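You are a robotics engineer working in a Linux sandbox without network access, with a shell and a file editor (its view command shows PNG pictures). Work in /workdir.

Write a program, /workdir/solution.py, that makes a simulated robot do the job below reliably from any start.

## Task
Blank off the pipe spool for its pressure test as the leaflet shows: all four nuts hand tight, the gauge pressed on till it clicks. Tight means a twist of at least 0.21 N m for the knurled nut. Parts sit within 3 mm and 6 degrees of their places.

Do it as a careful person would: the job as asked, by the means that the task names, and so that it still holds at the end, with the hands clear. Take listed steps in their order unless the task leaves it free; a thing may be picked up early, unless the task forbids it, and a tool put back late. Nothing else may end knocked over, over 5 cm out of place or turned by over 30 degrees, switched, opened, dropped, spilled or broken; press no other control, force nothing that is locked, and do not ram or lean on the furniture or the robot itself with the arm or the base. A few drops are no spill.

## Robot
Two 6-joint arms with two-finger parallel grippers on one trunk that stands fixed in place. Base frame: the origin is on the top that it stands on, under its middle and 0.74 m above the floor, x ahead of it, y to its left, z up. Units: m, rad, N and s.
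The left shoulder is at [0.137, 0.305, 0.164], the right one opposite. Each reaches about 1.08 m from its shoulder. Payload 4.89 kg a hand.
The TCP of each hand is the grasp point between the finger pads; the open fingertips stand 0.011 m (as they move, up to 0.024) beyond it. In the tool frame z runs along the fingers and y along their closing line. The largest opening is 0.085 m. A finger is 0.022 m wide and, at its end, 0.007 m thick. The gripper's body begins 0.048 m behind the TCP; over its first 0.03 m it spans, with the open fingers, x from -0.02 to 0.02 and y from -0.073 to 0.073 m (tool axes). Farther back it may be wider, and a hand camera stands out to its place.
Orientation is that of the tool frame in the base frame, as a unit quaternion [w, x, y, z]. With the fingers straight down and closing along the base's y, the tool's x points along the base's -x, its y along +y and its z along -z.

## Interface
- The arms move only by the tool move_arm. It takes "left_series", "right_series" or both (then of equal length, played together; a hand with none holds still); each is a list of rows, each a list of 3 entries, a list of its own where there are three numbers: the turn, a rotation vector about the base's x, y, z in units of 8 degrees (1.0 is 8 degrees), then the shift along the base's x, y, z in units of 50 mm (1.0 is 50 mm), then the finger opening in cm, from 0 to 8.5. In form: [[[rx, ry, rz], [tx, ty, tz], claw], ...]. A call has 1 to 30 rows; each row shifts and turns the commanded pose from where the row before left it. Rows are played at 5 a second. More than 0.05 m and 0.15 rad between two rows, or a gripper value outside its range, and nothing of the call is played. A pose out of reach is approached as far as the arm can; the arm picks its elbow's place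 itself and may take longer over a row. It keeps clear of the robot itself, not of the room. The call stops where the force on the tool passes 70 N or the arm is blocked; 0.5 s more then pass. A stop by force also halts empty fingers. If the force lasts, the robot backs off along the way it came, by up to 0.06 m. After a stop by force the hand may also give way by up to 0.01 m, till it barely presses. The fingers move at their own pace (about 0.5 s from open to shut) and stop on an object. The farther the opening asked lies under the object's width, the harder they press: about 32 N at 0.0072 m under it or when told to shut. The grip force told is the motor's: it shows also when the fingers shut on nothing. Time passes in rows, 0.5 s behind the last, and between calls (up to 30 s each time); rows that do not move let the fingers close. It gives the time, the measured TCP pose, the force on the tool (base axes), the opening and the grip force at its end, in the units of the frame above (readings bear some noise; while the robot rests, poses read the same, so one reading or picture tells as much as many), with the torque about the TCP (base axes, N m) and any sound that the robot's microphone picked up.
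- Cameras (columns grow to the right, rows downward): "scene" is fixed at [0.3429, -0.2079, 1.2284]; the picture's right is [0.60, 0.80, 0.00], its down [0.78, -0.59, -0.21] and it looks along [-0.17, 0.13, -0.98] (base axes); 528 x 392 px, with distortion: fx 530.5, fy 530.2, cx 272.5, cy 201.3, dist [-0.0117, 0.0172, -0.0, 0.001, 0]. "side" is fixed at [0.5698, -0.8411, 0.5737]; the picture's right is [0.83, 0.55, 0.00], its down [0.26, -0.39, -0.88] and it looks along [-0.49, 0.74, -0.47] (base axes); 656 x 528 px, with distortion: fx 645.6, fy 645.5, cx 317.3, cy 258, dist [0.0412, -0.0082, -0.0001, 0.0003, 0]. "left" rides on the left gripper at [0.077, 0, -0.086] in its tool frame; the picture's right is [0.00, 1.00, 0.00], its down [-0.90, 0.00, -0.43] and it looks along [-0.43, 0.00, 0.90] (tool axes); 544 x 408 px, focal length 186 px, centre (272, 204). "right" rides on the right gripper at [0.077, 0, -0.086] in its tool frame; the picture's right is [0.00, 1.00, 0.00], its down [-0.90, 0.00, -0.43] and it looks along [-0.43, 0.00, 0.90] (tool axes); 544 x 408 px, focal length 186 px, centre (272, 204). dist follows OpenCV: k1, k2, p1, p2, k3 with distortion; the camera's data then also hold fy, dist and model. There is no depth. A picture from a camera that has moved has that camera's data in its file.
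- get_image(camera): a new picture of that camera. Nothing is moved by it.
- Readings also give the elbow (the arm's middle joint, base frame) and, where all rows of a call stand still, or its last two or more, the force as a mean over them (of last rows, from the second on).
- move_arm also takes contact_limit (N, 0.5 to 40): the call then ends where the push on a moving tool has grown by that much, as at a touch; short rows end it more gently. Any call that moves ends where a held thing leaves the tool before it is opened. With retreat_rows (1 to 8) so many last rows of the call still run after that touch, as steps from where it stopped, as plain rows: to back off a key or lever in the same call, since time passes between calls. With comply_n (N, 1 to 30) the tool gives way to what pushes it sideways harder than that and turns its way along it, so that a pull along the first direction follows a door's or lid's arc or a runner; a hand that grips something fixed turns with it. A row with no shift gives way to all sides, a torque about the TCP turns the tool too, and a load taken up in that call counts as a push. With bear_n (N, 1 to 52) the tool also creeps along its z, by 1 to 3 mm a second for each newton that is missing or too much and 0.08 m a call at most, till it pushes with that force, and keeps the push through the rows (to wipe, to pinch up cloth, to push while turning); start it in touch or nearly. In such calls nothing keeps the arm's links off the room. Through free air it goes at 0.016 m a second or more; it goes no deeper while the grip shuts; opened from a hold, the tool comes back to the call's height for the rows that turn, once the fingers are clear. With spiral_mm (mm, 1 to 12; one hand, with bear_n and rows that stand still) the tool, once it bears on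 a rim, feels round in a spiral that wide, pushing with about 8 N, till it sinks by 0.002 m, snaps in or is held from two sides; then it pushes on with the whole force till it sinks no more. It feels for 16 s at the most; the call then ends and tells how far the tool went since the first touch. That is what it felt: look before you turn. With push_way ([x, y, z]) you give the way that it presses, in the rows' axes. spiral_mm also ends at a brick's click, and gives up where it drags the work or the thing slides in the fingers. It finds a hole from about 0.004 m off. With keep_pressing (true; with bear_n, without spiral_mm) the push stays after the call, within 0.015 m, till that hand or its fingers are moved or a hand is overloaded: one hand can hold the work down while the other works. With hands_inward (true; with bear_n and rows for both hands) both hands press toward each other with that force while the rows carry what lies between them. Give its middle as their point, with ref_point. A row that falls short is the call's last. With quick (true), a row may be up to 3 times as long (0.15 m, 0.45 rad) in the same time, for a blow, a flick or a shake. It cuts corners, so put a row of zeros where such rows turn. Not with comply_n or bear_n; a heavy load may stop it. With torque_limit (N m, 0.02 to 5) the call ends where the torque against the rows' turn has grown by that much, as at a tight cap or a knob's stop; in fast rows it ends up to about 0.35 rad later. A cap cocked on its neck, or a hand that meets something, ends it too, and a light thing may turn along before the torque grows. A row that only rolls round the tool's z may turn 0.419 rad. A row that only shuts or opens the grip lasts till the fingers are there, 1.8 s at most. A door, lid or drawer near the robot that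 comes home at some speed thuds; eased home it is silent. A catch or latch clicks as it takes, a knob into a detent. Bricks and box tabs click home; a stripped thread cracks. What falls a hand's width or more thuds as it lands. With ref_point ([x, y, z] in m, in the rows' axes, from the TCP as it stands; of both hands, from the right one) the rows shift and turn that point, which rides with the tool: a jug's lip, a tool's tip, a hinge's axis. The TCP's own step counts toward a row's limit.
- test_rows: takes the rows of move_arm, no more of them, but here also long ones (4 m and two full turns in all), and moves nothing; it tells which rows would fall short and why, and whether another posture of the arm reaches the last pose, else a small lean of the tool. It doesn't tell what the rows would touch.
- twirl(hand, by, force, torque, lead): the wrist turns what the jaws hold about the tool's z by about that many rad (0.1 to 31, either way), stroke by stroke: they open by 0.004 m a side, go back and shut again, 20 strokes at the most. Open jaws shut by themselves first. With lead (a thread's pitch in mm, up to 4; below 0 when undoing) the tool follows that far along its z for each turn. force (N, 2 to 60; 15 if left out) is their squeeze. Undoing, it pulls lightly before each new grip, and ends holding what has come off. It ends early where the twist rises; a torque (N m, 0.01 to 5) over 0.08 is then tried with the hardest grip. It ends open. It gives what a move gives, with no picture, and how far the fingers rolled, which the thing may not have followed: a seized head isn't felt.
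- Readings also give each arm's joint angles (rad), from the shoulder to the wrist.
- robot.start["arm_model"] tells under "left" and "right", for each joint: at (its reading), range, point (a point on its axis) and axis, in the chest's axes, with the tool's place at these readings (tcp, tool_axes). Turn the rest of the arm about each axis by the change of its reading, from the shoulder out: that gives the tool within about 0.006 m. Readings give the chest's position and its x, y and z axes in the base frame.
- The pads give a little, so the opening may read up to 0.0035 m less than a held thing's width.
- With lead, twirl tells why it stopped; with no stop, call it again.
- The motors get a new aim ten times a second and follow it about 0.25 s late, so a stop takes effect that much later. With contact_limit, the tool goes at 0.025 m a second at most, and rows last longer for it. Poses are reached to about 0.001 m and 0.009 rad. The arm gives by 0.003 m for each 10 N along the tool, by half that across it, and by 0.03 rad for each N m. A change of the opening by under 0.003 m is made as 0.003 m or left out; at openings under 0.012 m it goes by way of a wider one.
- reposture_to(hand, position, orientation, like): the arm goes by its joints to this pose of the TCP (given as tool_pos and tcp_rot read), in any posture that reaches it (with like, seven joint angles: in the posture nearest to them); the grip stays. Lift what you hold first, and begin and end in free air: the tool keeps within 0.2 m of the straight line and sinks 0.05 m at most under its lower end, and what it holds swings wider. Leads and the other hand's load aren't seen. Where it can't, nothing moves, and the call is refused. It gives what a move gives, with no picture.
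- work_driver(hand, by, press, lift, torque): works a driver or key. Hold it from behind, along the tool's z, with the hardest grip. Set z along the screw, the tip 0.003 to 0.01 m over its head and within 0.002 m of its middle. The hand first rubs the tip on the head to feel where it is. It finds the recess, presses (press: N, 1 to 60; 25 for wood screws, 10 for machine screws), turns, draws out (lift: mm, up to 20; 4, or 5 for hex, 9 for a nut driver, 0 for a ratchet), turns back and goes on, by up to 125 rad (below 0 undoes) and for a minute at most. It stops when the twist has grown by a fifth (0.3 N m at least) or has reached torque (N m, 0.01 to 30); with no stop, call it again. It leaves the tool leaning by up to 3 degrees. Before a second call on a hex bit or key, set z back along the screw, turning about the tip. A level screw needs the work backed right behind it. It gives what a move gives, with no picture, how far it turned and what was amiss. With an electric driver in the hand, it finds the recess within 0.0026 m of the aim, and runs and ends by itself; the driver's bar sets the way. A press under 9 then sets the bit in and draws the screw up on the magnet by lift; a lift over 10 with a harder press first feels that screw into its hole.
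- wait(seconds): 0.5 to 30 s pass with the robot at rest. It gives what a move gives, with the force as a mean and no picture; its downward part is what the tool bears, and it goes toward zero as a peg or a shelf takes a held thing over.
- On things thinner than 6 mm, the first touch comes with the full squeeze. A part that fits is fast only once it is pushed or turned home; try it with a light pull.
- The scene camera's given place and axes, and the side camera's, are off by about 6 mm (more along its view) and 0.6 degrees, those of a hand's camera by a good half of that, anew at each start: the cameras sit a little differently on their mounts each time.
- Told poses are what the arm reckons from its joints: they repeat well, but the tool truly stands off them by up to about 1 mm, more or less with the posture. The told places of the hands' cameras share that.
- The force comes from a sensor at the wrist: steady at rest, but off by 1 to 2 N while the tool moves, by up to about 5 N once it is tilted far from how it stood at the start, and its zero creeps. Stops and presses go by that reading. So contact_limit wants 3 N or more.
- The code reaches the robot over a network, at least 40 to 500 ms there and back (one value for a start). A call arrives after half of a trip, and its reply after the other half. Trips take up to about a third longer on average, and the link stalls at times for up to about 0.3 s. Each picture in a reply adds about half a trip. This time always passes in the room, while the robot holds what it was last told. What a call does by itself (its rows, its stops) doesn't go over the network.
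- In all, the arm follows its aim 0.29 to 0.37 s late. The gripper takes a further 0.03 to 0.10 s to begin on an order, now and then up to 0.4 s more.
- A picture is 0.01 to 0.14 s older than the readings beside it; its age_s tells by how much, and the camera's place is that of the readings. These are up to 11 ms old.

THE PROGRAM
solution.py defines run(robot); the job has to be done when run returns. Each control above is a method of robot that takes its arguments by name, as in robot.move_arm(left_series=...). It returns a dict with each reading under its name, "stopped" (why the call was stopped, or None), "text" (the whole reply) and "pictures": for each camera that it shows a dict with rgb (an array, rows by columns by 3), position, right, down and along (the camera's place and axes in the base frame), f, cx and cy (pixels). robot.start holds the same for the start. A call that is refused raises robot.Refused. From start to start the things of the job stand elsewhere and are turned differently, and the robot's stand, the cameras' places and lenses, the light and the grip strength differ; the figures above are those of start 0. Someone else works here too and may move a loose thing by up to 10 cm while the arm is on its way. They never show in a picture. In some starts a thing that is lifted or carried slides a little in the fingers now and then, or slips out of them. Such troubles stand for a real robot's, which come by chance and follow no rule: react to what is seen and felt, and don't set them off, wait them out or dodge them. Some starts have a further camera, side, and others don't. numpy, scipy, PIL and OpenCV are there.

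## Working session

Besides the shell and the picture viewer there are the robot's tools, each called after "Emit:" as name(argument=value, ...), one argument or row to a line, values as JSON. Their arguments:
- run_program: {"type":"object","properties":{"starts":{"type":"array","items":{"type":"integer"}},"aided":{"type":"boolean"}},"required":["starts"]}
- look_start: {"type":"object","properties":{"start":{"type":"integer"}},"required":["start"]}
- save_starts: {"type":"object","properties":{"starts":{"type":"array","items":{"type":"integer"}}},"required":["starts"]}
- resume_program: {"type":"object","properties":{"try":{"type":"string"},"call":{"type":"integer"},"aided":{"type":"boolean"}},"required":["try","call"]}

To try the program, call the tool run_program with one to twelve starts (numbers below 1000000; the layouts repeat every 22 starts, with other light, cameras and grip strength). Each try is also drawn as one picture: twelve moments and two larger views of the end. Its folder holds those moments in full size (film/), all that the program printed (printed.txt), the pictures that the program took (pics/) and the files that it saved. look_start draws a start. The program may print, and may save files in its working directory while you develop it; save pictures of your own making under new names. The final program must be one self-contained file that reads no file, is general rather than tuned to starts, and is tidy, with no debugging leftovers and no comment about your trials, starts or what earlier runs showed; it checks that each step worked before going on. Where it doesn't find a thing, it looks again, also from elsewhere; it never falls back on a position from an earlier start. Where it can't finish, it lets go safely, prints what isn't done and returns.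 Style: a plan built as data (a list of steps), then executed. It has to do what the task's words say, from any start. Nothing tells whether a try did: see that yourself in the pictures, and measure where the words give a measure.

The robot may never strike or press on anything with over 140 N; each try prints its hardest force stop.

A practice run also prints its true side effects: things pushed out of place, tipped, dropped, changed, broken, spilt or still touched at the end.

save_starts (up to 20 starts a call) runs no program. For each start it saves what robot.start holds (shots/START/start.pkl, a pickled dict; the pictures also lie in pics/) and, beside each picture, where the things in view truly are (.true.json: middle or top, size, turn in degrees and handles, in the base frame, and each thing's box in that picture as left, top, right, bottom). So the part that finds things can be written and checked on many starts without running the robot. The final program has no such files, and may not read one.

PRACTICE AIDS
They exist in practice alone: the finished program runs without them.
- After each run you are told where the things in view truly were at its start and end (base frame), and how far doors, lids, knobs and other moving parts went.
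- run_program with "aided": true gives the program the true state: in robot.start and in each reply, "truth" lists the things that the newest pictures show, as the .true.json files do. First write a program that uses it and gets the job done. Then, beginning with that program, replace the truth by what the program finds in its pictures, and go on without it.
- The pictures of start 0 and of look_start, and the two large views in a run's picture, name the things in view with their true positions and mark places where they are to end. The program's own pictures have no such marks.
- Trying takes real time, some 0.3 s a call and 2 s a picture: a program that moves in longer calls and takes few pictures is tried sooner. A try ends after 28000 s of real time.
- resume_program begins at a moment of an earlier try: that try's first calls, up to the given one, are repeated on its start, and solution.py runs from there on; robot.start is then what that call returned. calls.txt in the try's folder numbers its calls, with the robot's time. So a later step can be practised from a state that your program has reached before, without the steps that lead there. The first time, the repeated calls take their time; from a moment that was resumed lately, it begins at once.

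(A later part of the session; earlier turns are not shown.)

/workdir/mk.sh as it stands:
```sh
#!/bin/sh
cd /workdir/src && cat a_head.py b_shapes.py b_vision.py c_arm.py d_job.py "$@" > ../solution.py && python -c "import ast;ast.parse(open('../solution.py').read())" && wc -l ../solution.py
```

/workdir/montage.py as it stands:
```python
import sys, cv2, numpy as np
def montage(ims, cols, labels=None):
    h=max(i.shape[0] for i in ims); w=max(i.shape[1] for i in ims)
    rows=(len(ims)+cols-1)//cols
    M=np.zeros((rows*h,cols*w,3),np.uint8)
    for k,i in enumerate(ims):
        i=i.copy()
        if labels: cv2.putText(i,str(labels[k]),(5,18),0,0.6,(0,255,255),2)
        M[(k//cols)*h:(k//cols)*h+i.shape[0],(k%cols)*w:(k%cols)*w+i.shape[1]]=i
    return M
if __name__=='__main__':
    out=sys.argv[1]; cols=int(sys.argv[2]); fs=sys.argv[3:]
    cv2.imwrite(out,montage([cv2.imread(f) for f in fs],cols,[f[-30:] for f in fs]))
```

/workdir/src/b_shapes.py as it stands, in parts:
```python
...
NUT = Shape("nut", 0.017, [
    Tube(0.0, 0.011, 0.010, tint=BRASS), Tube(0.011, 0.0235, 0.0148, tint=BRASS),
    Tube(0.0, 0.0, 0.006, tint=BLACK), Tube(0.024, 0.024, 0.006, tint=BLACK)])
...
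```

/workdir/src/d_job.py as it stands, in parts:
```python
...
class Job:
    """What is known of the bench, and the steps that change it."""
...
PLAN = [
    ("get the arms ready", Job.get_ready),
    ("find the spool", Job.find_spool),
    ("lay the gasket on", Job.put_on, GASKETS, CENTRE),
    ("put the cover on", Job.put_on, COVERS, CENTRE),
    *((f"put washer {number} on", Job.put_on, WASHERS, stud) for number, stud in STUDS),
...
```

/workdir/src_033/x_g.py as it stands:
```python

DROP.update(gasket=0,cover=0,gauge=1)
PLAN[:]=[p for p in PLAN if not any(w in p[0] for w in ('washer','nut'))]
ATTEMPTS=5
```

Emit:
run_program(
  starts=[59,58],
  aided=true,
)

```text
start 59: the program ran to its end; ended at 1348 s after 692 calls; force stops 0; side effects: none; picture: runs/037_start59/film.png
truly, at the start (base frame, m): fibre gasket middle [0.216, 0.299, 0.018], turned -93.0 degrees; test cover middle [0.034, 0.252, 0.023], turned -117.0 degrees; thick washer middle [0.073, -0.087, 0.021], turned -90.0 degrees; thick washer middle [0.073, -0.149, 0.021], turned -90.0 degrees; thick washer middle [0.073, -0.211, 0.021], turned -90.0 degrees; thick washer middle [0.073, -0.273, 0.021], turned -90.0 degrees; knurled nut middle [0.135, -0.094, 0.02], turned -84.0 degrees; knurled nut middle [0.123, -0.146, 0.02], turned -86.0 degrees; knurled nut middle [0.133, -0.202, 0.02], turned -65.0 degrees; knurled nut middle [0.132, -0.264, 0.02], turned -78.0 degrees; pressure gauge middle [0.199, -0.15, 0.059], turned -90.0 degrees; leaflet middle [0.39, -0.047, 0.133], turned -91.0 degrees
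truly, at the end (base frame, m): fibre gasket middle [0.15, 0.08, 0.082], turned -93.0 degrees; test cover middle [0.15, 0.081, 0.107], turned -90.0 degrees; thick washer middle [0.186, 0.115, 0.098], turned -7.0 degrees; thick washer middle [0.114, 0.045, 0.098], turned 102.0 degrees; thick washer middle [0.115, 0.116, 0.098], turned 179.0 degrees; thick washer middle [0.185, 0.045, 0.098], turned -172.0 degrees; knurled nut middle [0.185, 0.115, 0.113], turned -152.0 degrees; knurled nut middle [0.185, 0.045, 0.113], turned 93.0 degrees; knurled nut middle [0.115, 0.045, 0.113], turned 72.0 degrees; knurled nut middle [0.115, 0.115, 0.113], turned 169.0 degrees; pressure gauge middle [0.15, 0.081, 0.165], turned -89.0 degrees; leaflet middle [0.39, -0.047, 0.133], turned -91.0 degrees
put nut 2 on: the nut is not where it was
put nut 4 on: the nut is not where it was
Done.

start 58: the program ran to its end; ended at 1065 s after 645 calls; force stops 0; side effects: none; picture: runs/037_start58/film.png
truly, at the start (base frame, m): fibre gasket middle [0.085, -0.29, 0.018], turned 90.0 degrees; test cover middle [0.279, -0.276, 0.023], turned 71.0 degrees; thick washer middle [0.206, 0.093, 0.016], turned 80.0 degrees; thick washer middle [0.227, 0.149, 0.021], turned 90.0 degrees; thick washer middle [0.227, 0.211, 0.021], turned 90.0 degrees; thick washer middle [0.206, 0.267, 0.016], turned 103.0 degrees; knurled nut middle [0.147, 0.101, 0.02], turned 96.0 degrees; knurled nut middle [0.18, 0.165, 0.02], turned 94.0 degrees; knurled nut middle [0.116, 0.255, 0.02], turned 74.0 degrees; knurled nut middle [0.169, 0.215, 0.02], turned 98.0 degrees; pressure gauge middle [0.101, 0.15, 0.059], turned 90.0 degrees
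truly, at the end (base frame, m): fibre gasket middle [0.151, -0.08, 0.082], turned 91.0 degrees; test cover middle [0.151, -0.081, 0.107], turned 90.0 degrees; thick washer middle [0.186, -0.045, 0.098], turned 108.0 degrees; thick washer middle [0.115, -0.115, 0.098], turned 0.0 degrees; thick washer middle [0.115, -0.044, 0.098], turned 66.0 degrees; thick washer middle [0.186, -0.115, 0.098], turned 62.0 degrees; knurled nut middle [0.185, -0.045, 0.113], turned 153.0 degrees; knurled nut middle [0.115, -0.115, 0.113], turned -6.0 degrees; knurled nut middle [0.185, -0.115, 0.113], turned -15.0 degrees; knurled nut middle [0.115, -0.045, 0.113], turned -135.0 degrees; pressure gauge middle [0.151, -0.081, 0.165], turned 90.0 degrees; leaflet middle [-0.186, -0.067, 0.133], turned 98.0 degrees
Done.
```

```bash
cd /workdir && grep -n -B3 -A7 '!!' runs/037_start59/say.txt | grep -v stroke | cut -c1-250; grep -n 'scan' runs/037_start59/say.txt | grep -c nut; cat src/x_inj.py src/x_g.py
```

```text
80- 622/ 563   grip 0.038 0.0384
81- 624/ 564 put nut 2 on
82- 644/ 584   scan #53 2.6s nut(0.1227 -0.1452 0.0249 t0 y-0 s0.20)
83: 644/ 584 !! Trouble('the nut is not where it was') @ ['put_on', 'fetch', 'pick', 'close_up'] [ 0.1228 -0.1442  0.0988] y-3.77 l0
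84- 644/ 584 get clear
85- 648/ 586   grip 0.0684 0.0684
86- 650/ 587 put nut 2 on
87- 659/ 594   shows #55 False nut(0.1173 0.0431 0.1289 t0 y-0 s-0.00) err [-70.8 -69.2  10.6] true tilt 0 yaw -143.0
88- 680/ 612   scan #58 3.0s nut(0.1327 -0.2016 0.0249 t0 y0 s0.37)
89- 680/ 612   close nut(0.1327 -0.2016 0.0249 t0 y0 s0.37) err [-0.3  0.4 -0.1] true tilt 0 yaw -65.0
90- 690/ 618   feel 0.0399 False [ 0.1321 -0.2016  0.04  ] y-1.82 l-0 [-0.1  0.1  1.2]
--
128- 948/ 872   grip 0.0376 0.0372
129- 949/ 872 put nut 4 on
130- 970/ 891   scan #68 2.5s
131: 970/ 891 !! Trouble('the nut is not where it was') @ ['put_on', 'fetch', 'pick', 'close_up'] [ 0.1217 -0.146   0.1   ] y0.13 l-0
132- 970/ 891 get clear
133- 975/ 894   grip 0.0684 0.0684
134- 976/ 895 put nut 4 on
135- 986/ 902   shows #70 False nut(0.1825 0.0450 0.1284 t0 y-0 s0.00) err [ -0.1 -69.3  10.6] true tilt 0 yaw -143.0
136- 999/ 913   scan #72 2.9s gauge(0.1985 -0.1494 0.0785 t0 y0 s0.24) nut(0.1745 -0.0935 0.0250 t0 y0 s0.39) peg(0.0724 -0.2103 0.0160 t0 y0 s0.45) peg(0.0727 -0.0861 0.0160 t0 y0 s0.43) peg(0.0725 -0.1483 0.0160 t0 y0 s0.42) peg(0.0723 -0.2724 0.01
137-1031/ 936   scan #75 3.0s nut(0.1745 -0.0933 0.0249 t0 y0 s0.40)
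138-1031/ 936   close nut(0.1745 -0.0933 0.0249 t0 y0 s0.40) err [-0.5  0.7 -0.1] true tilt 0 yaw -95.0
7

RNG=np.random.default_rng()
DROP={'gasket':0.5,'cover':0.3,'washer':0.15,'nut':0.25,'gauge':0.4}
DONE={}
_lift=Arm.lift; _seat=Job.seat; _pick=Job.pick
def fall(a):
    c=a.claw; a.play([a.aim.shifted(UP*0.004)]*2,[min(0.085,a.gap+0.012)]*2); a.play([a.aim]*3); a.grip(c); say('  INJECTED DROP at',pz(a.pose))
    raise Trouble('injected drop')
def pick(s,kind):
    n=kind.shape.name; go=RNG.random()<DROP[n] and sum(DONE.values())<2 and not DONE.get(n)
    when=RNG.random()
    def lift(a,posts,rise):
        if go and when<0.4:
            a.move(a.aim.shifted(UP*RNG.uniform(0.02,0.09))); DONE[n]=1; fall(a)
        _lift(a,posts,rise)
        if go:
            to=at_height(a.spool.pos,a.aim.pos[2]); f=RNG.uniform(0,0.6)
            a.travel(replace(a.aim,pos=a.aim.pos+f*(to-a.aim.pos)),a.claw,posts); DONE[n]=1; fall(a)
    Arm.lift=lift
    _pick(s,kind)
Job.pick=pick
_run_down=Job.run_down
PLAN[:]=[p for p in PLAN if not p[0].startswith(('tighten','run nut'))]

DROP.update(gasket=0,cover=0,washer=0,nut=1,gauge=1)
PLAN[:]=[p for p in PLAN if not any(w in p[0] for w in ('2','3','4'))]
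ATTEMPTS=5
```

```bash
cd /workdir && cat > src/x_h.py <<'E'

_scan=Job.scan
def scan(s,views,m,h,wanted,near=False):
    r=_scan(s,views,m,h,wanted,near)
    if not near: s.loose=[t for t in s.loose if t.shape is not NUT]
    return r
Job.scan=scan
PLAN[:]=[p for p in PLAN if not any(w in p[0] for w in ('2','3','4','gauge','tighten','run nut'))]
E
./mk.sh x_dev.py x_h.py
```

```text
1621 ../solution.py
```

Emit:
run_program(
  starts=[59],
  aided=true,
)

```text
start 59: the program ran to its end; ended at 689 s after 289 calls; force stops 0; side effects: none; picture: runs/038_start59/film.png
truly, at the start (base frame, m): fibre gasket middle [0.216, 0.299, 0.018], turned -93.0 degrees; test cover middle [0.034, 0.252, 0.023], turned -117.0 degrees; thick washer middle [0.073, -0.087, 0.021], turned -90.0 degrees; thick washer middle [0.073, -0.149, 0.021], turned -90.0 degrees; thick washer middle [0.073, -0.211, 0.021], turned -90.0 degrees; thick washer middle [0.073, -0.273, 0.021], turned -90.0 degrees; knurled nut middle [0.135, -0.094, 0.02], turned -84.0 degrees; knurled nut middle [0.123, -0.146, 0.02], turned -86.0 degrees; knurled nut middle [0.133, -0.202, 0.02], turned -65.0 degrees; knurled nut middle [0.132, -0.264, 0.02], turned -78.0 degrees; pressure gauge middle [0.199, -0.15, 0.059], turned -90.0 degrees; leaflet middle [0.39, -0.047, 0.133], turned -91.0 degrees
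truly, at the end (base frame, m): fibre gasket middle [0.15, 0.079, 0.083], turned -93.0 degrees; test cover middle [0.15, 0.081, 0.107], turned -90.0 degrees; thick washer middle [0.185, 0.115, 0.099], turned 56.0 degrees; thick washer middle [0.073, -0.149, 0.021], turned -90.0 degrees; thick washer middle [0.073, -0.211, 0.021], turned -90.0 degrees; thick washer middle [0.073, -0.273, 0.021], turned -90.0 degrees; knurled nut middle [0.185, 0.115, 0.123], turned 171.0 degrees; knurled nut middle [0.123, -0.146, 0.02], turned -86.0 degrees; knurled nut middle [0.133, -0.202, 0.02], turned -65.0 degrees; knurled nut middle [0.132, -0.264, 0.02], turned -78.0 degrees; pressure gauge middle [0.199, -0.15, 0.059], turned -90.0 degrees; leaflet middle [0.39, -0.047, 0.133], turned -91.0 degrees
Done.
```

```bash
cd /workdir && ./mk.sh && rm -rf src_038 && cp -r src src_038 && awk 'length>120' solution.py | wc -l; grep -n -i -E 'open\(|pickle|truth|debug|TODO|trial' solution.py; df -h /workdir | tail -1
```

```text
1548 ../solution.py
0
/dev/vda        252G  5.4G   76G   7% /
```

Emit:
run_program(
  starts=[100,101,102,103,104,105,106,107,108,109,110,111],
)

```text
start 100: the program ran to its end; ended at 1823 s after 951 calls; force stops 0; side effects: none; picture: runs/039_start100/film.png
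truly, at the start (base frame, m): fibre gasket middle [0.22, 0.286, 0.018], turned -89.0 degrees; test cover middle [0.016, 0.265, 0.023], turned -125.0 degrees; thick washer middle [0.073, -0.087, 0.021], turned -90.0 degrees; thick washer middle [0.073, -0.149, 0.021], turned -90.0 degrees; thick washer middle [0.073, -0.211, 0.021], turned -90.0 degrees; thick washer middle [0.073, -0.273, 0.021], turned -90.0 degrees; knurled nut middle [0.12, -0.087, 0.02], turned -88.0 degrees; knurled nut middle [0.125, -0.145, 0.02], turned -104.0 degrees; knurled nut middle [0.152, -0.2, 0.02], turned -75.0 degrees; knurled nut middle [0.192, -0.256, 0.02], turned -83.0 degrees; pressure gauge middle [0.199, -0.15, 0.059], turned -90.0 degrees; leaflet middle [0.475, 0.161, 0.133], turned -106.0 degrees
truly, at the end (base frame, m): fibre gasket middle [0.149, 0.079, 0.083], turned -88.0 degrees; test cover middle [0.15, 0.081, 0.107], turned -90.0 degrees; thick washer middle [0.186, 0.116, 0.098], turned -23.0 degrees; thick washer middle [0.115, 0.045, 0.098], turned 90.0 degrees; thick washer middle [0.115, 0.116, 0.098], turned 174.0 degrees; thick washer middle [0.185, 0.045, 0.098], turned 129.0 degrees; knurled nut middle [0.185, 0.115, 0.113], turned -134.0 degrees; knurled nut middle [0.18, -0.199, 0.022], turned -42.0 degrees; knurled nut middle [0.115, 0.045, 0.113], turned -50.0 degrees; knurled nut middle [0.115, 0.115, 0.113], turned 91.0 degrees; pressure gauge middle [0.199, -0.151, 0.059], turned -88.0 degrees
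put nut 2 on: the left arm was held up: stopped in row 5 (left hand): the held thing left the tool; the commanded pose is now the measured one
put nut 4 on: the left arm was held up: stopped in row 15 (left hand): the held thing left the tool; the commanded pose is now the measured one
put nut 4 on: the hand met something on its way down to the nut
put nut 4 on: the hand met something on its way down to the nut
put nut 4 on: the hand met something on its way down to the nut
put nut 4 on: the hand met something on its way down to the nut
put nut 4 on: the hand met something on its way down to the nut
put nut 4 on: the hand met something on its way down to the nut
put nut 4 on: the hand met something on its way down to the nut
put nut 4 on: the hand met something on its way down to the nut
put nut 4 on: the hand met something on its way down to the nut
Not done: put nut 4 on; run nut 4 down; tighten nut 1; tighten nut 2; tighten nut 3; tighten nut 4; see which way the gauge is to face; set the gauge on; press the gauge home

start 101: the program ran to its end; ended at 1187 s after 657 calls; force stops 0; side effects: none; picture: runs/039_start101/film.png
truly, at the start (base frame, m): fibre gasket middle [0.22, 0.293, 0.018], turned -92.0 degrees; test cover middle [0.001, 0.221, 0.023], turned -108.0 degrees; thick washer middle [0.073, -0.087, 0.021], turned -90.0 degrees; thick washer middle [0.073, -0.149, 0.021], turned -90.0 degrees; thick washer middle [0.074, -0.212, 0.021], turned -87.0 degrees; thick washer middle [0.073, -0.273, 0.021], turned -90.0 degrees; knurled nut middle [0.13, -0.089, 0.02], turned -95.0 degrees; knurled nut middle [0.141, -0.164, 0.02], turned -95.0 degrees; knurled nut middle [0.186, -0.242, 0.02], turned -73.0 degrees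; knurled nut middle [0.133, -0.24, 0.02], turned -88.0 degrees; pressure gauge middle [0.199, -0.15, 0.059], turned -90.0 degrees; leaflet middle [0.432, 0.193, 0.133], turned -93.0 degrees
truly, at the end (base frame, m): test cover middle [0.151, 0.08, 0.107], turned -91.0 degrees; thick washer middle [0.185, 0.115, 0.098], turned -16.0 degrees; thick washer middle [0.115, 0.044, 0.098], turned 91.0 degrees; thick washer middle [0.115, 0.115, 0.098], turned -170.0 degrees; thick washer middle [0.186, 0.044, 0.098], turned 166.0 degrees; knurled nut middle [0.185, 0.115, 0.113], turned -91.0 degrees; knurled nut middle [0.115, 0.045, 0.113], turned -75.0 degrees; knurled nut middle [0.185, 0.045, 0.113], turned -67.0 degrees; knurled nut middle [0.115, 0.115, 0.113], turned -158.0 degrees; pressure gauge middle [0.151, 0.08, 0.165], turned -88.0 degrees; leaflet middle [0.432, 0.193, 0.133], turned -93.0 degrees
Done.

start 102: the program ran to its end; ended at 1188 s after 669 calls; force stops 0; side effects: none; picture: runs/039_start102/film.png
truly, at the start (base frame, m): fibre gasket middle [0.085, -0.29, 0.018], turned 90.0 degrees; test cover middle [0.279, -0.276, 0.023], turned 71.0 degrees; thick washer middle [0.206, 0.092, 0.016], turned 80.0 degrees; thick washer middle [0.227, 0.149, 0.021], turned 90.0 degrees; thick washer middle [0.227, 0.211, 0.021], turned 90.0 degrees; thick washer middle [0.206, 0.267, 0.016], turned 103.0 degrees; knurled nut middle [0.147, 0.101, 0.02], turned 96.0 degrees; knurled nut middle [0.18, 0.165, 0.02], turned 94.0 degrees; knurled nut middle [0.116, 0.255, 0.02], turned 74.0 degrees; knurled nut middle [0.169, 0.215, 0.02], turned 98.0 degrees; pressure gauge middle [0.101, 0.15, 0.059], turned 90.0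 degrees
truly, at the end (base frame, m): fibre gasket middle [0.15, -0.08, 0.082], turned 90.0 degrees; test cover middle [0.15, -0.08, 0.107], turned 90.0 degrees; thick washer middle [0.185, -0.115, 0.098], turned 93.0 degrees; thick washer middle [0.186, -0.045, 0.098], turned 164.0 degrees; thick washer middle [0.115, -0.115, 0.098], turned 7.0 degrees; thick washer middle [0.114, -0.045, 0.098], turned -121.0 degrees; knurled nut middle [0.185, -0.045, 0.113], turned 148.0 degrees; knurled nut middle [0.115, -0.115, 0.113], turned -7.0 degrees; knurled nut middle [0.185, -0.115, 0.113], turned 74.0 degrees; knurled nut middle [0.115, -0.045, 0.113], turned -137.0 degrees; pressure gauge middle [0.15, -0.08, 0.165], turned 90.0 degrees; leaflet middle [-0.186, -0.067, 0.133], turned 98.0 degrees
put washer 1 on: the right arm was held up: stopped in row 5 (right hand): the held thing left the tool; the commanded pose is now the measured one
Done.

start 103: the program ran to its end; ended at 1143 s after 662 calls; force stops 0; side effects: none; picture: runs/039_start103/film.png
truly, at the start (base frame, m): fibre gasket middle [0.216, 0.299, 0.018], turned -93.0 degrees; test cover middle [0.034, 0.252, 0.023], turned -117.0 degrees; thick washer middle [0.073, -0.087, 0.021], turned -90.0 degrees; thick washer middle [0.073, -0.149, 0.021], turned -90.0 degrees; thick washer middle [0.073, -0.211, 0.021], turned -90.0 degrees; thick washer middle [0.073, -0.273, 0.021], turned -90.0 degrees; knurled nut middle [0.135, -0.094, 0.02], turned -84.0 degrees; knurled nut middle [0.123, -0.146, 0.02], turned -86.0 degrees; knurled nut middle [0.133, -0.202, 0.02], turned -65.0 degrees; knurled nut middle [0.132, -0.264, 0.02], turned -78.0 degrees; pressure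 gauge middle [0.199, -0.15, 0.059], turned -90.0 degrees; leaflet middle [0.39, -0.047, 0.133], turned -91.0 degrees
truly, at the end (base frame, m): fibre gasket middle [0.151, 0.08, 0.082], turned -99.0 degrees; test cover middle [0.151, 0.08, 0.107], turned -90.0 degrees; thick washer middle [0.186, 0.115, 0.098], turned -8.0 degrees; thick washer middle [0.114, 0.045, 0.098], turned 103.0 degrees; thick washer middle [0.115, 0.116, 0.098], turned 179.0 degrees; thick washer middle [0.186, 0.045, 0.098], turned -164.0 degrees; knurled nut middle [0.185, 0.115, 0.113], turned -159.0 degrees; knurled nut middle [0.115, 0.045, 0.113], turned -18.0 degrees; knurled nut middle [0.115, 0.115, 0.113], turned -30.0 degrees; knurled nut middle [0.185, 0.045, 0.113], turned 7.0 degrees; pressure gauge middle [0.151, 0.08, 0.165], turned -90.0 degrees; leaflet middle [0.39, -0.047, 0.133], turned -91.0 degrees
Done.

start 104: the program ran to its end; ended at 1200 s after 743 calls; force stops 0; side effects: none; picture: runs/039_start104/film.png
truly, at the start (base frame, m): fibre gasket middle [0.035, -0.29, 0.018], turned 90.0 degrees; test cover middle [0.199, -0.308, 0.023], turned 110.0 degrees; thick washer middle [0.155, 0.093, 0.016], turned 91.0 degrees; thick washer middle [0.157, 0.152, 0.016], turned 88.0 degrees; thick washer middle [0.177, 0.211, 0.021], turned 90.0 degrees; thick washer middle [0.156, 0.27, 0.016], turned 90.0 degrees; knurled nut middle [0.107, 0.091, 0.02], turned 100.0 degrees; knurled nut middle [0.109, 0.141, 0.02], turned 92.0 degrees; knurled nut middle [0.058, 0.246, 0.02], turned 107.0 degrees; knurled nut middle [0.11, 0.227, 0.02], turned 93.0 degrees; pressure gauge middle [0.051, 0.15, 0.059], turned 90.0 degrees
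truly, at the end (base frame, m): fibre gasket middle [0.099, -0.079, 0.082], turned 82.0 degrees; test cover middle [0.099, -0.08, 0.107], turned 90.0 degrees; thick washer middle [0.135, -0.044, 0.098], turned 112.0 degrees; thick washer middle [0.136, -0.116, 0.098], turned 66.0 degrees; thick washer middle [0.064, -0.115, 0.098], turned 0.0 degrees; thick washer middle [0.064, -0.044, 0.098], turned -81.0 degrees; knurled nut middle [0.135, -0.045, 0.113], turned 173.0 degrees; knurled nut middle [0.065, -0.115, 0.113], turned -42.0 degrees; knurled nut middle [0.135, -0.115, 0.113], turned 99.0 degrees; knurled nut middle [0.065, -0.045, 0.113], turned 10.0 degrees; pressure gauge middle [0.099, -0.08, 0.165], turned 92.0 degrees; leaflet middle [-0.235, -0.038, 0.133], turned 99.0 degrees
put washer 3 on: the fingers did not get the washer
Done.

start 105: the program ran to its end; ended at 1079 s after 705 calls; force stops 0; side effects: none; picture: runs/039_start105/film.png
truly, at the start (base frame, m): fibre gasket middle [0.217, 0.284, 0.018], turned -86.0 degrees; test cover middle [0.009, 0.273, 0.023], turned -103.0 degrees; thick washer middle [0.073, -0.087, 0.021], turned -90.0 degrees; thick washer middle [0.073, -0.149, 0.021], turned -90.0 degrees; thick washer middle [0.073, -0.211, 0.021], turned -90.0 degrees; thick washer middle [0.073, -0.273, 0.021], turned -90.0 degrees; knurled nut middle [0.129, -0.102, 0.02], turned -99.0 degrees; knurled nut middle [0.142, -0.159, 0.02], turned -92.0 degrees; knurled nut middle [0.187, -0.234, 0.02], turned -106.0 degrees; knurled nut middle [0.129, -0.265, 0.02], turned -63.0 degrees; pressure gauge middle [0.199, -0.15, 0.059], turned -90.0 degrees; leaflet middle [0.449, -0.018, 0.133],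 turned -108.0 degrees
truly, at the end (base frame, m): 
put washer 2 on: the left arm was held up: stopped in row 18 (left hand): the held thing left the tool; the commanded pose is now the measured one
put washer 2 on: the hand met something on its way down to the washer
put washer 4 on: the hand met something on its way down to the washer
put washer 4 on: the left arm was held up: stopped in row 3 (left hand): the held thing left the tool; the commanded pose is now the measured one
put washer 4 on: the hand met something on its way down to the washer
put washer 4 on: the hand met something on its way down to the washer
put washer 4 on: the hand met something on its way down to the washer
put washer 4 on: the hand met something on its way down to the washer
put washer 4 on: the hand met something on its way down to the washer
put washer 4 on: the hand met something on its way down to the washer
put washer 4 on: the hand met something on its way down to the washer
put washer 4 on: the left arm was held up: stopped in row 3 (left hand): the held thing left the tool; the commanded pose is now the measured one
Not done: put washer 4 on; put nut 1 on; run nut 1 down; put nut 2 on; run nut 2 down; put nut 3 on; run nut 3 down; put nut 4 on; run nut 4 down; tighten nut 1; tighten nut 2; tighten nut 3; tighten nut 4; see which way the gauge is to face; set the gauge on; press the gauge home

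start 106: the program ran to its end; ended at 1059 s after 627 calls; force stops 0; side effects: none; picture: runs/039_start106/film.png
truly, at the start (base frame, m): fibre gasket middle [0.213, 0.294, 0.018], turned -95.0 degrees; test cover middle [0.018, 0.282, 0.023], turned -105.0 degrees; thick washer middle [0.073, -0.087, 0.021], turned -90.0 degrees; thick washer middle [0.073, -0.149, 0.021], turned -90.0 degrees; thick washer middle [0.073, -0.211, 0.021], turned -90.0 degrees; thick washer middle [0.073, -0.273, 0.021], turned -90.0 degrees; knurled nut middle [0.127, -0.092, 0.02], turned -104.0 degrees; knurled nut middle [0.126, -0.15, 0.02], turned -89.0 degrees; knurled nut middle [0.135, -0.216, 0.02], turned -96.0 degrees; knurled nut middle [0.172, -0.267, 0.02], turned -89.0 degrees; pressure gauge middle [0.199, -0.15, 0.059], turned -90.0 degrees; leaflet middle [0.453, 0.087, 0.133], turned -96.0 degrees
truly, at the end (base frame, m): fibre gasket middle [0.149, 0.079, 0.082], turned -96.0 degrees; test cover middle [0.15, 0.081, 0.107], turned -90.0 degrees; thick washer middle [0.185, 0.116, 0.098], turned -15.0 degrees; thick washer middle [0.115, 0.045, 0.098], turned 104.0 degrees; thick washer middle [0.115, 0.116, 0.098], turned 180.0 degrees; thick washer middle [0.186, 0.045, 0.098], turned 139.0 degrees; knurled nut middle [0.185, 0.115, 0.113], turned -176.0 degrees; knurled nut middle [0.115, 0.045, 0.113], turned -61.0 degrees; knurled nut middle [0.115, 0.115, 0.113], turned 167.0 degrees; knurled nut middle [0.185, 0.045, 0.113], turned 14.0 degrees; pressure gauge middle [0.15, 0.081, 0.165], turned -90.0 degrees; leaflet middle [0.453, 0.087, 0.133], turned -96.0 degrees
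Done.

start 107: the program ran to its end; ended at 1103 s after 694 calls; force stops 0; side effects: none; picture: runs/039_start107/film.png
truly, at the start (base frame, m): fibre gasket middle [0.031, -0.284, 0.018], turned 89.0 degrees; test cover middle [0.266, -0.254, 0.023], turned 88.0 degrees; thick washer middle [0.177, 0.087, 0.021], turned 90.0 degrees; thick washer middle [0.177, 0.149, 0.021], turned 90.0 degrees; thick washer middle [0.177, 0.211, 0.021], turned 90.0 degrees; thick washer middle [0.177, 0.273, 0.021], turned 90.0 degrees; knurled nut middle [0.105, 0.097, 0.02], turned 93.0 degrees; knurled nut middle [0.128, 0.162, 0.02], turned 100.0 degrees; knurled nut middle [0.118, 0.215, 0.02], turned 77.0 degrees; knurled nut middle [0.085, 0.27, 0.02], turned 99.0 degrees; pressure gauge middle [0.051, 0.15, 0.059], turned 90.0 degrees
truly, at the end (base frame, m): test cover middle [0.1, -0.08, 0.107], turned 89.0 degrees; thick washer middle [0.136, -0.045, 0.098], turned -11.0 degrees; thick washer middle [0.065, -0.115, 0.098], turned -15.0 degrees; thick washer middle [0.064, -0.045, 0.098], turned -15.0 degrees; thick washer middle [0.136, -0.115, 0.098], turned -127.0 degrees; knurled nut middle [0.135, -0.045, 0.113], turned 151.0 degrees; knurled nut middle [0.065, -0.115, 0.113], turned -7.0 degrees; knurled nut middle [0.065, -0.045, 0.113], turned 19.0 degrees; knurled nut middle [0.135, -0.115, 0.113], turned 91.0 degrees; pressure gauge middle [0.1, -0.08, 0.165], turned 88.0 degrees; leaflet middle [-0.241, -0.181, 0.133], turned 78.0 degrees
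put the cover on: the left arm was held up: stopped in row 6 (left hand): the held thing left the tool; the commanded pose is now the measured one
Done.

start 108: the program ran to its end; ended at 1081 s after 629 calls; force stops 0; side effects: none; picture: runs/039_start108/film.png
truly, at the start (base frame, m): fibre gasket middle [0.215, 0.293, 0.018], turned -97.0 degrees; test cover middle [0.028, 0.191, 0.023], turned -73.0 degrees; thick washer middle [0.073, -0.087, 0.021], turned -90.0 degrees; thick washer middle [0.073, -0.149, 0.021], turned -90.0 degrees; thick washer middle [0.073, -0.211, 0.021], turned -90.0 degrees; thick washer middle [0.073, -0.273, 0.021], turned -90.0 degrees; knurled nut middle [0.127, -0.097, 0.02], turned -87.0 degrees; knurled nut middle [0.147, -0.146, 0.02], turned -93.0 degrees; knurled nut middle [0.19, -0.229, 0.02], turned -72.0 degrees; knurled nut middle [0.122, -0.243, 0.02], turned -87.0 degrees; pressure gauge middle [0.199, -0.15, 0.059], turned -90.0 degrees; leaflet middle [0.43, 0.178, 0.133], turned -85.0 degrees
truly, at the end (base frame, m): fibre gasket middle [0.15, 0.079, 0.082], turned -97.0 degrees; test cover middle [0.15, 0.08, 0.107], turned -90.0 degrees; thick washer middle [0.115, 0.045, 0.098], turned 81.0 degrees; thick washer middle [0.115, 0.115, 0.098], turned -92.0 degrees; thick washer middle [0.186, 0.044, 0.098], turned -172.0 degrees; knurled nut middle [0.185, 0.115, 0.113], turned -179.0 degrees; knurled nut middle [0.115, 0.045, 0.113], turned -121.0 degrees; knurled nut middle [0.115, 0.115, 0.113], turned 152.0 degrees; knurled nut middle [0.185, 0.045, 0.113], turned -45.0 degrees; pressure gauge middle [0.15, 0.08, 0.165], turned -90.0 degrees; leaflet middle [0.43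, 0.178, 0.133], turned -85.0 degrees
Done.

start 109: the program ran to its end; ended at 1294 s after 628 calls; force stops 0; side effects: none; picture: runs/039_start109/film.png
truly, at the start (base frame, m): fibre gasket middle [0.215, 0.29, 0.018], turned -90.0 degrees; test cover middle [0.032, 0.21, 0.023], turned -65.0 degrees; thick washer middle [0.073, -0.087, 0.021], turned -90.0 degrees; thick washer middle [0.073, -0.149, 0.021], turned -90.0 degrees; thick washer middle [0.073, -0.211, 0.021], turned -90.0 degrees; thick washer middle [0.073, -0.273, 0.021], turned -90.0 degrees; knurled nut middle [0.144, -0.092, 0.02], turned -92.0 degrees; knurled nut middle [0.136, -0.161, 0.02], turned -109.0 degrees; knurled nut middle [0.175, -0.22, 0.02], turned -107.0 degrees; knurled nut middle [0.123, -0.258, 0.02], turned -80.0 degrees; pressure gauge middle [0.199, -0.15, 0.059], turned -90.0 degrees; leaflet middle [0.436, -0.053, 0.133], turned -72.0 degrees
truly, at the end (base frame, m): fibre gasket middle [0.15, 0.079, 0.082], turned -90.0 degrees; test cover middle [0.15, 0.08, 0.107], turned -90.0 degrees; thick washer middle [0.115, 0.045, 0.098], turned 94.0 degrees; thick washer middle [0.114, 0.115, 0.098], turned 180.0 degrees; thick washer middle [0.185, 0.044, 0.098], turned -165.0 degrees; knurled nut middle [0.185, 0.115, 0.113], turned -84.0 degrees; knurled nut middle [0.115, 0.045, 0.113], turned -133.0 degrees; knurled nut middle [0.115, 0.115, 0.113], turned 133.0 degrees; knurled nut middle [0.185, 0.045, 0.113], turned -104.0 degrees; pressure gauge middle [0.15, 0.08, 0.165], turned -91.0 degrees; leaflet middle [0.436, -0.053, 0.133], turned -72.0 degrees
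Done.

start 110: the program ran to its end; ended at 1234 s after 643 calls; force stops 0; side effects: none; picture: runs/039_start110/film.png
truly, at the start (base frame, m): fibre gasket middle [0.035, -0.29, 0.018], turned 90.0 degrees; test cover middle [0.206, -0.312, 0.023], turned 111.0 degrees; thick washer middle [0.177, 0.087, 0.021], turned 90.0 degrees; thick washer middle [0.177, 0.149, 0.021], turned 90.0 degrees; thick washer middle [0.177, 0.211, 0.021], turned 90.0 degrees; thick washer middle [0.177, 0.273, 0.021], turned 90.0 degrees; knurled nut middle [0.124, 0.093, 0.02], turned 81.0 degrees; knurled nut middle [0.102, 0.162, 0.02], turned 101.0 degrees; knurled nut middle [0.061, 0.232, 0.02], turned 86.0 degrees; knurled nut middle [0.124, 0.217, 0.02], turned 63.0 degrees; pressure gauge middle [0.051, 0.15, 0.059], turned 90.0 degrees
truly, at the end (base frame, m): fibre gasket middle [0.1, -0.08, 0.082], turned 83.0 degrees; test cover middle [0.1, -0.081, 0.107], turned 180.0 degrees; thick washer middle [0.135, -0.046, 0.098], turned -32.0 degrees; thick washer middle [0.065, -0.116, 0.098], turned -85.0 degrees; thick washer middle [0.065, -0.045, 0.098], turned -16.0 degrees; thick washer middle [0.135, -0.116, 0.098], turned -136.0 degrees; knurled nut middle [0.135, -0.045, 0.113], turned 145.0 degrees; knurled nut middle [0.065, -0.115, 0.113], turned -58.0 degrees; knurled nut middle [0.135, -0.115, 0.113], turned 86.0 degrees; knurled nut middle [0.065, -0.045, 0.113], turned -8.0 degrees; pressure gauge middle [0.1, -0.081, 0.165], turned 90.0 degrees; leaflet middle [-0.215, -0.197, 0.133], turned 73.0 degrees
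Done.

start 111: the program ran to its end; ended at 1213 s after 644 calls; force stops 0; side effects: none; picture: runs/039_start111/film.png
truly, at the start (base frame, m): fibre gasket middle [0.215, 0.29, 0.018], turned -90.0 degrees; test cover middle [0.044, 0.244, 0.023], turned -63.0 degrees; thick washer middle [0.073, -0.087, 0.021], turned -90.0 degrees; thick washer middle [0.073, -0.148, 0.021], turned -92.0 degrees; thick washer middle [0.073, -0.211, 0.021], turned -90.0 degrees; thick washer middle [0.073, -0.273, 0.021], turned -90.0 degrees; knurled nut middle [0.139, -0.092, 0.02], turned -90.0 degrees; knurled nut middle [0.148, -0.141, 0.02], turned -101.0 degrees; knurled nut middle [0.135, -0.211, 0.02], turned -69.0 degrees; knurled nut middle [0.137, -0.267, 0.02], turned -100.0 degrees; pressure gauge middle [0.199, -0.15, 0.059], turned -90.0 degrees; leaflet middle [0.424, -0.036, 0.133], turned -101.0 degrees
truly, at the end (base frame, m): fibre gasket middle [0.151, 0.079, 0.082], turned -91.0 degrees; test cover middle [0.15, 0.08, 0.107], turned -90.0 degrees; thick washer middle [0.186, 0.115, 0.098], turned 67.0 degrees; thick washer middle [0.115, 0.045, 0.098], turned 79.0 degrees; thick washer middle [0.114, 0.115, 0.098], turned 180.0 degrees; thick washer middle [0.185, 0.044, 0.098], turned -172.0 degrees; knurled nut middle [0.185, 0.115, 0.113], turned -178.0 degrees; knurled nut middle [0.115, 0.045, 0.113], turned -72.0 degrees; knurled nut middle [0.115, 0.115, 0.113], turned 146.0 degrees; knurled nut middle [0.185, 0.045, 0.113], turned -35.0 degrees; pressure gauge middle [0.15, 0.08, 0.165], turned -90.0 degrees; leaflet middle [0.424, -0.036, 0.133], turned -101.0 degrees
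Done.
```

```bash
cd /workdir && ls runs/039_start100 runs/039_start105; ls runs/039_start100/pics | tail -5; ls runs/039_start105/pics | tail -5; tail -30 runs/039_start100/calls.txt | cut -c1-250; cat runs/039_start105/pics/$(ls runs/039_start105/pics | grep json | tail -1) | head -50 | tr -d '\n '
```

```text
runs/039_start100:
calls.txt
film
film.png
pics
printed.txt
solution.py

runs/039_start105:
calls.txt
film
film.png
pics
printed.txt
solution.py
990_left.png
994_left.json
994_left.png
998_left.json
998_left.png
736_left.png
740_left.json
740_left.png
744_left.json
744_left.png
922 1751.4 s move_arm
923 1754.0 s move_arm
924 1754.2 s get_image
925 1754.5 s test_rows
926 1754.8 s test_rows
927 1760.8 s move_arm
928 1761.0 s get_image
929 1791.2 s test_rows
930 1791.4 s test_rows
931 1794.3 s move_arm
932 1794.4 s get_image
933 1795.1 s test_rows
934 1795.3 s test_rows
935 1801.1 s move_arm
936 1801.3 s get_image
937 1801.9 s test_rows
938 1802.2 s test_rows
939 1805.8 s move_arm
940 1806.0 s get_image
941 1809.5 s test_rows
942 1809.8 s test_rows
943 1811.8 s move_arm
944 1812.8 s move_arm
945 1813.8 s move_arm
946 1816.4 s move_arm
947 1817.6 s move_arm
948 1819.0 s move_arm
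949 1820.3 s move_arm
950 1821.5 s move_arm
951 1822.9 s move_arm
{"position":[0.119,-0.1311,0.1636],"right":[-0.8952,0.4457,-0.0016],"down":[0.4012,0.8073,0.4327],"along":[0.1942,0.3867,-0.9015],"f":186.1,"cx":272.0,"cy":204.0,"age_s":0.015}
```

View /workdir/runs/039_start100/film.png

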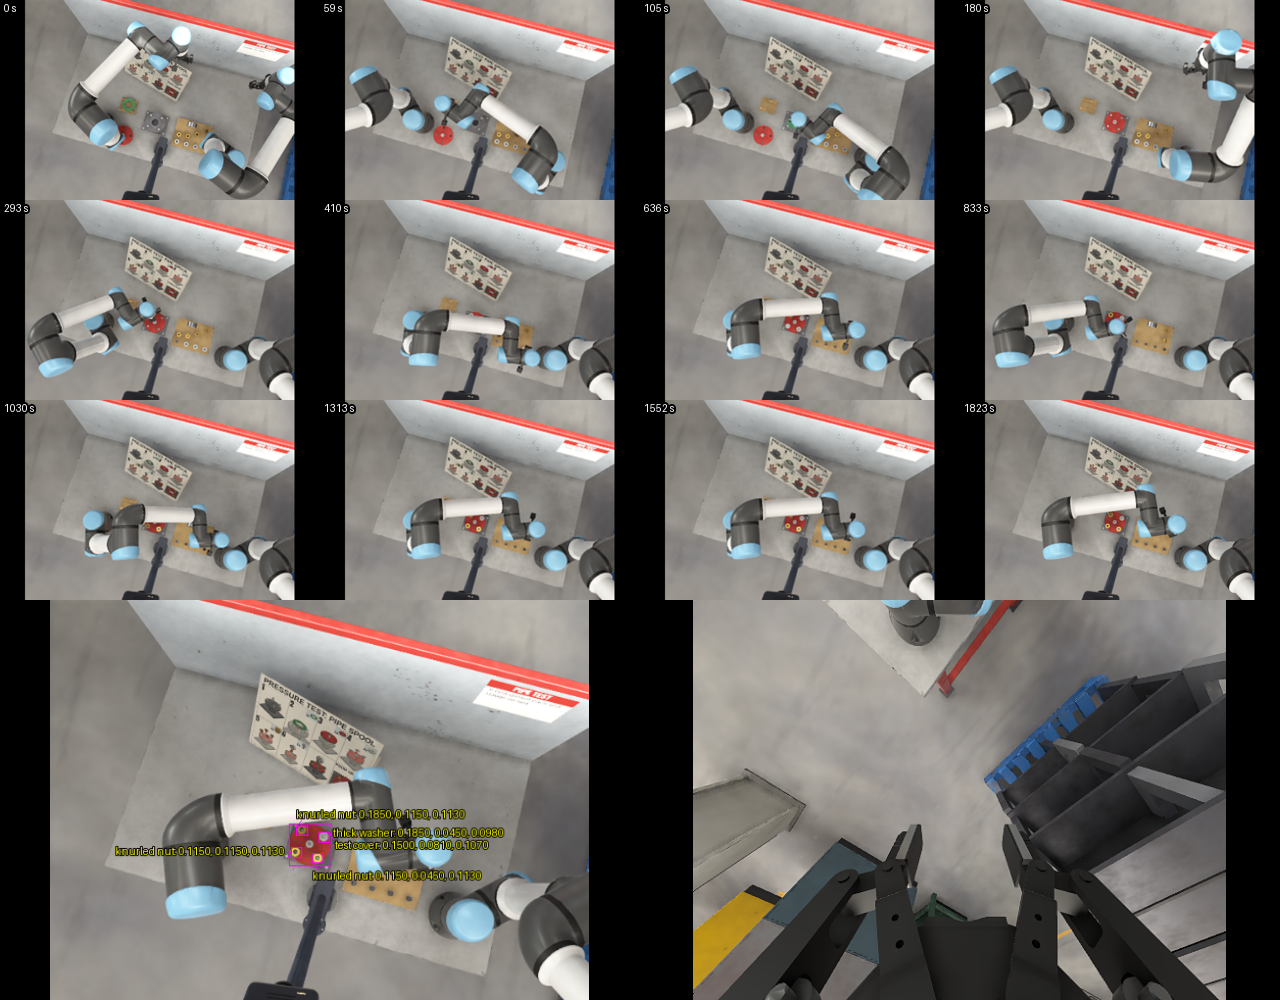

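```bash
cd /workdir && cat > last.py <<'E'
import sys,glob,cv2,json,numpy as np
from montage import montage
ims=[];lab=[]
for run in sys.argv[2:]:
    fs=sorted(glob.glob(f'runs/{run}/pics/*.png'),key=lambda f:int(f.split('/')[-1].split('_')[0]))
    for f in eval('fs['+sys.argv[1]+']'):
        im=cv2.imread(f)[60:300,152:392]; ims.append(cv2.resize(im,None,fx=2,fy=2,interpolation=cv2.INTER_CUBIC)); lab.append(run[4:]+' '+f.split('/')[-1][:-4])
cv2.imwrite('v/a.png',montage(ims,3,lab))
E
python last.py -3: 039_start100 039_start105
```

```text
(no output)
```

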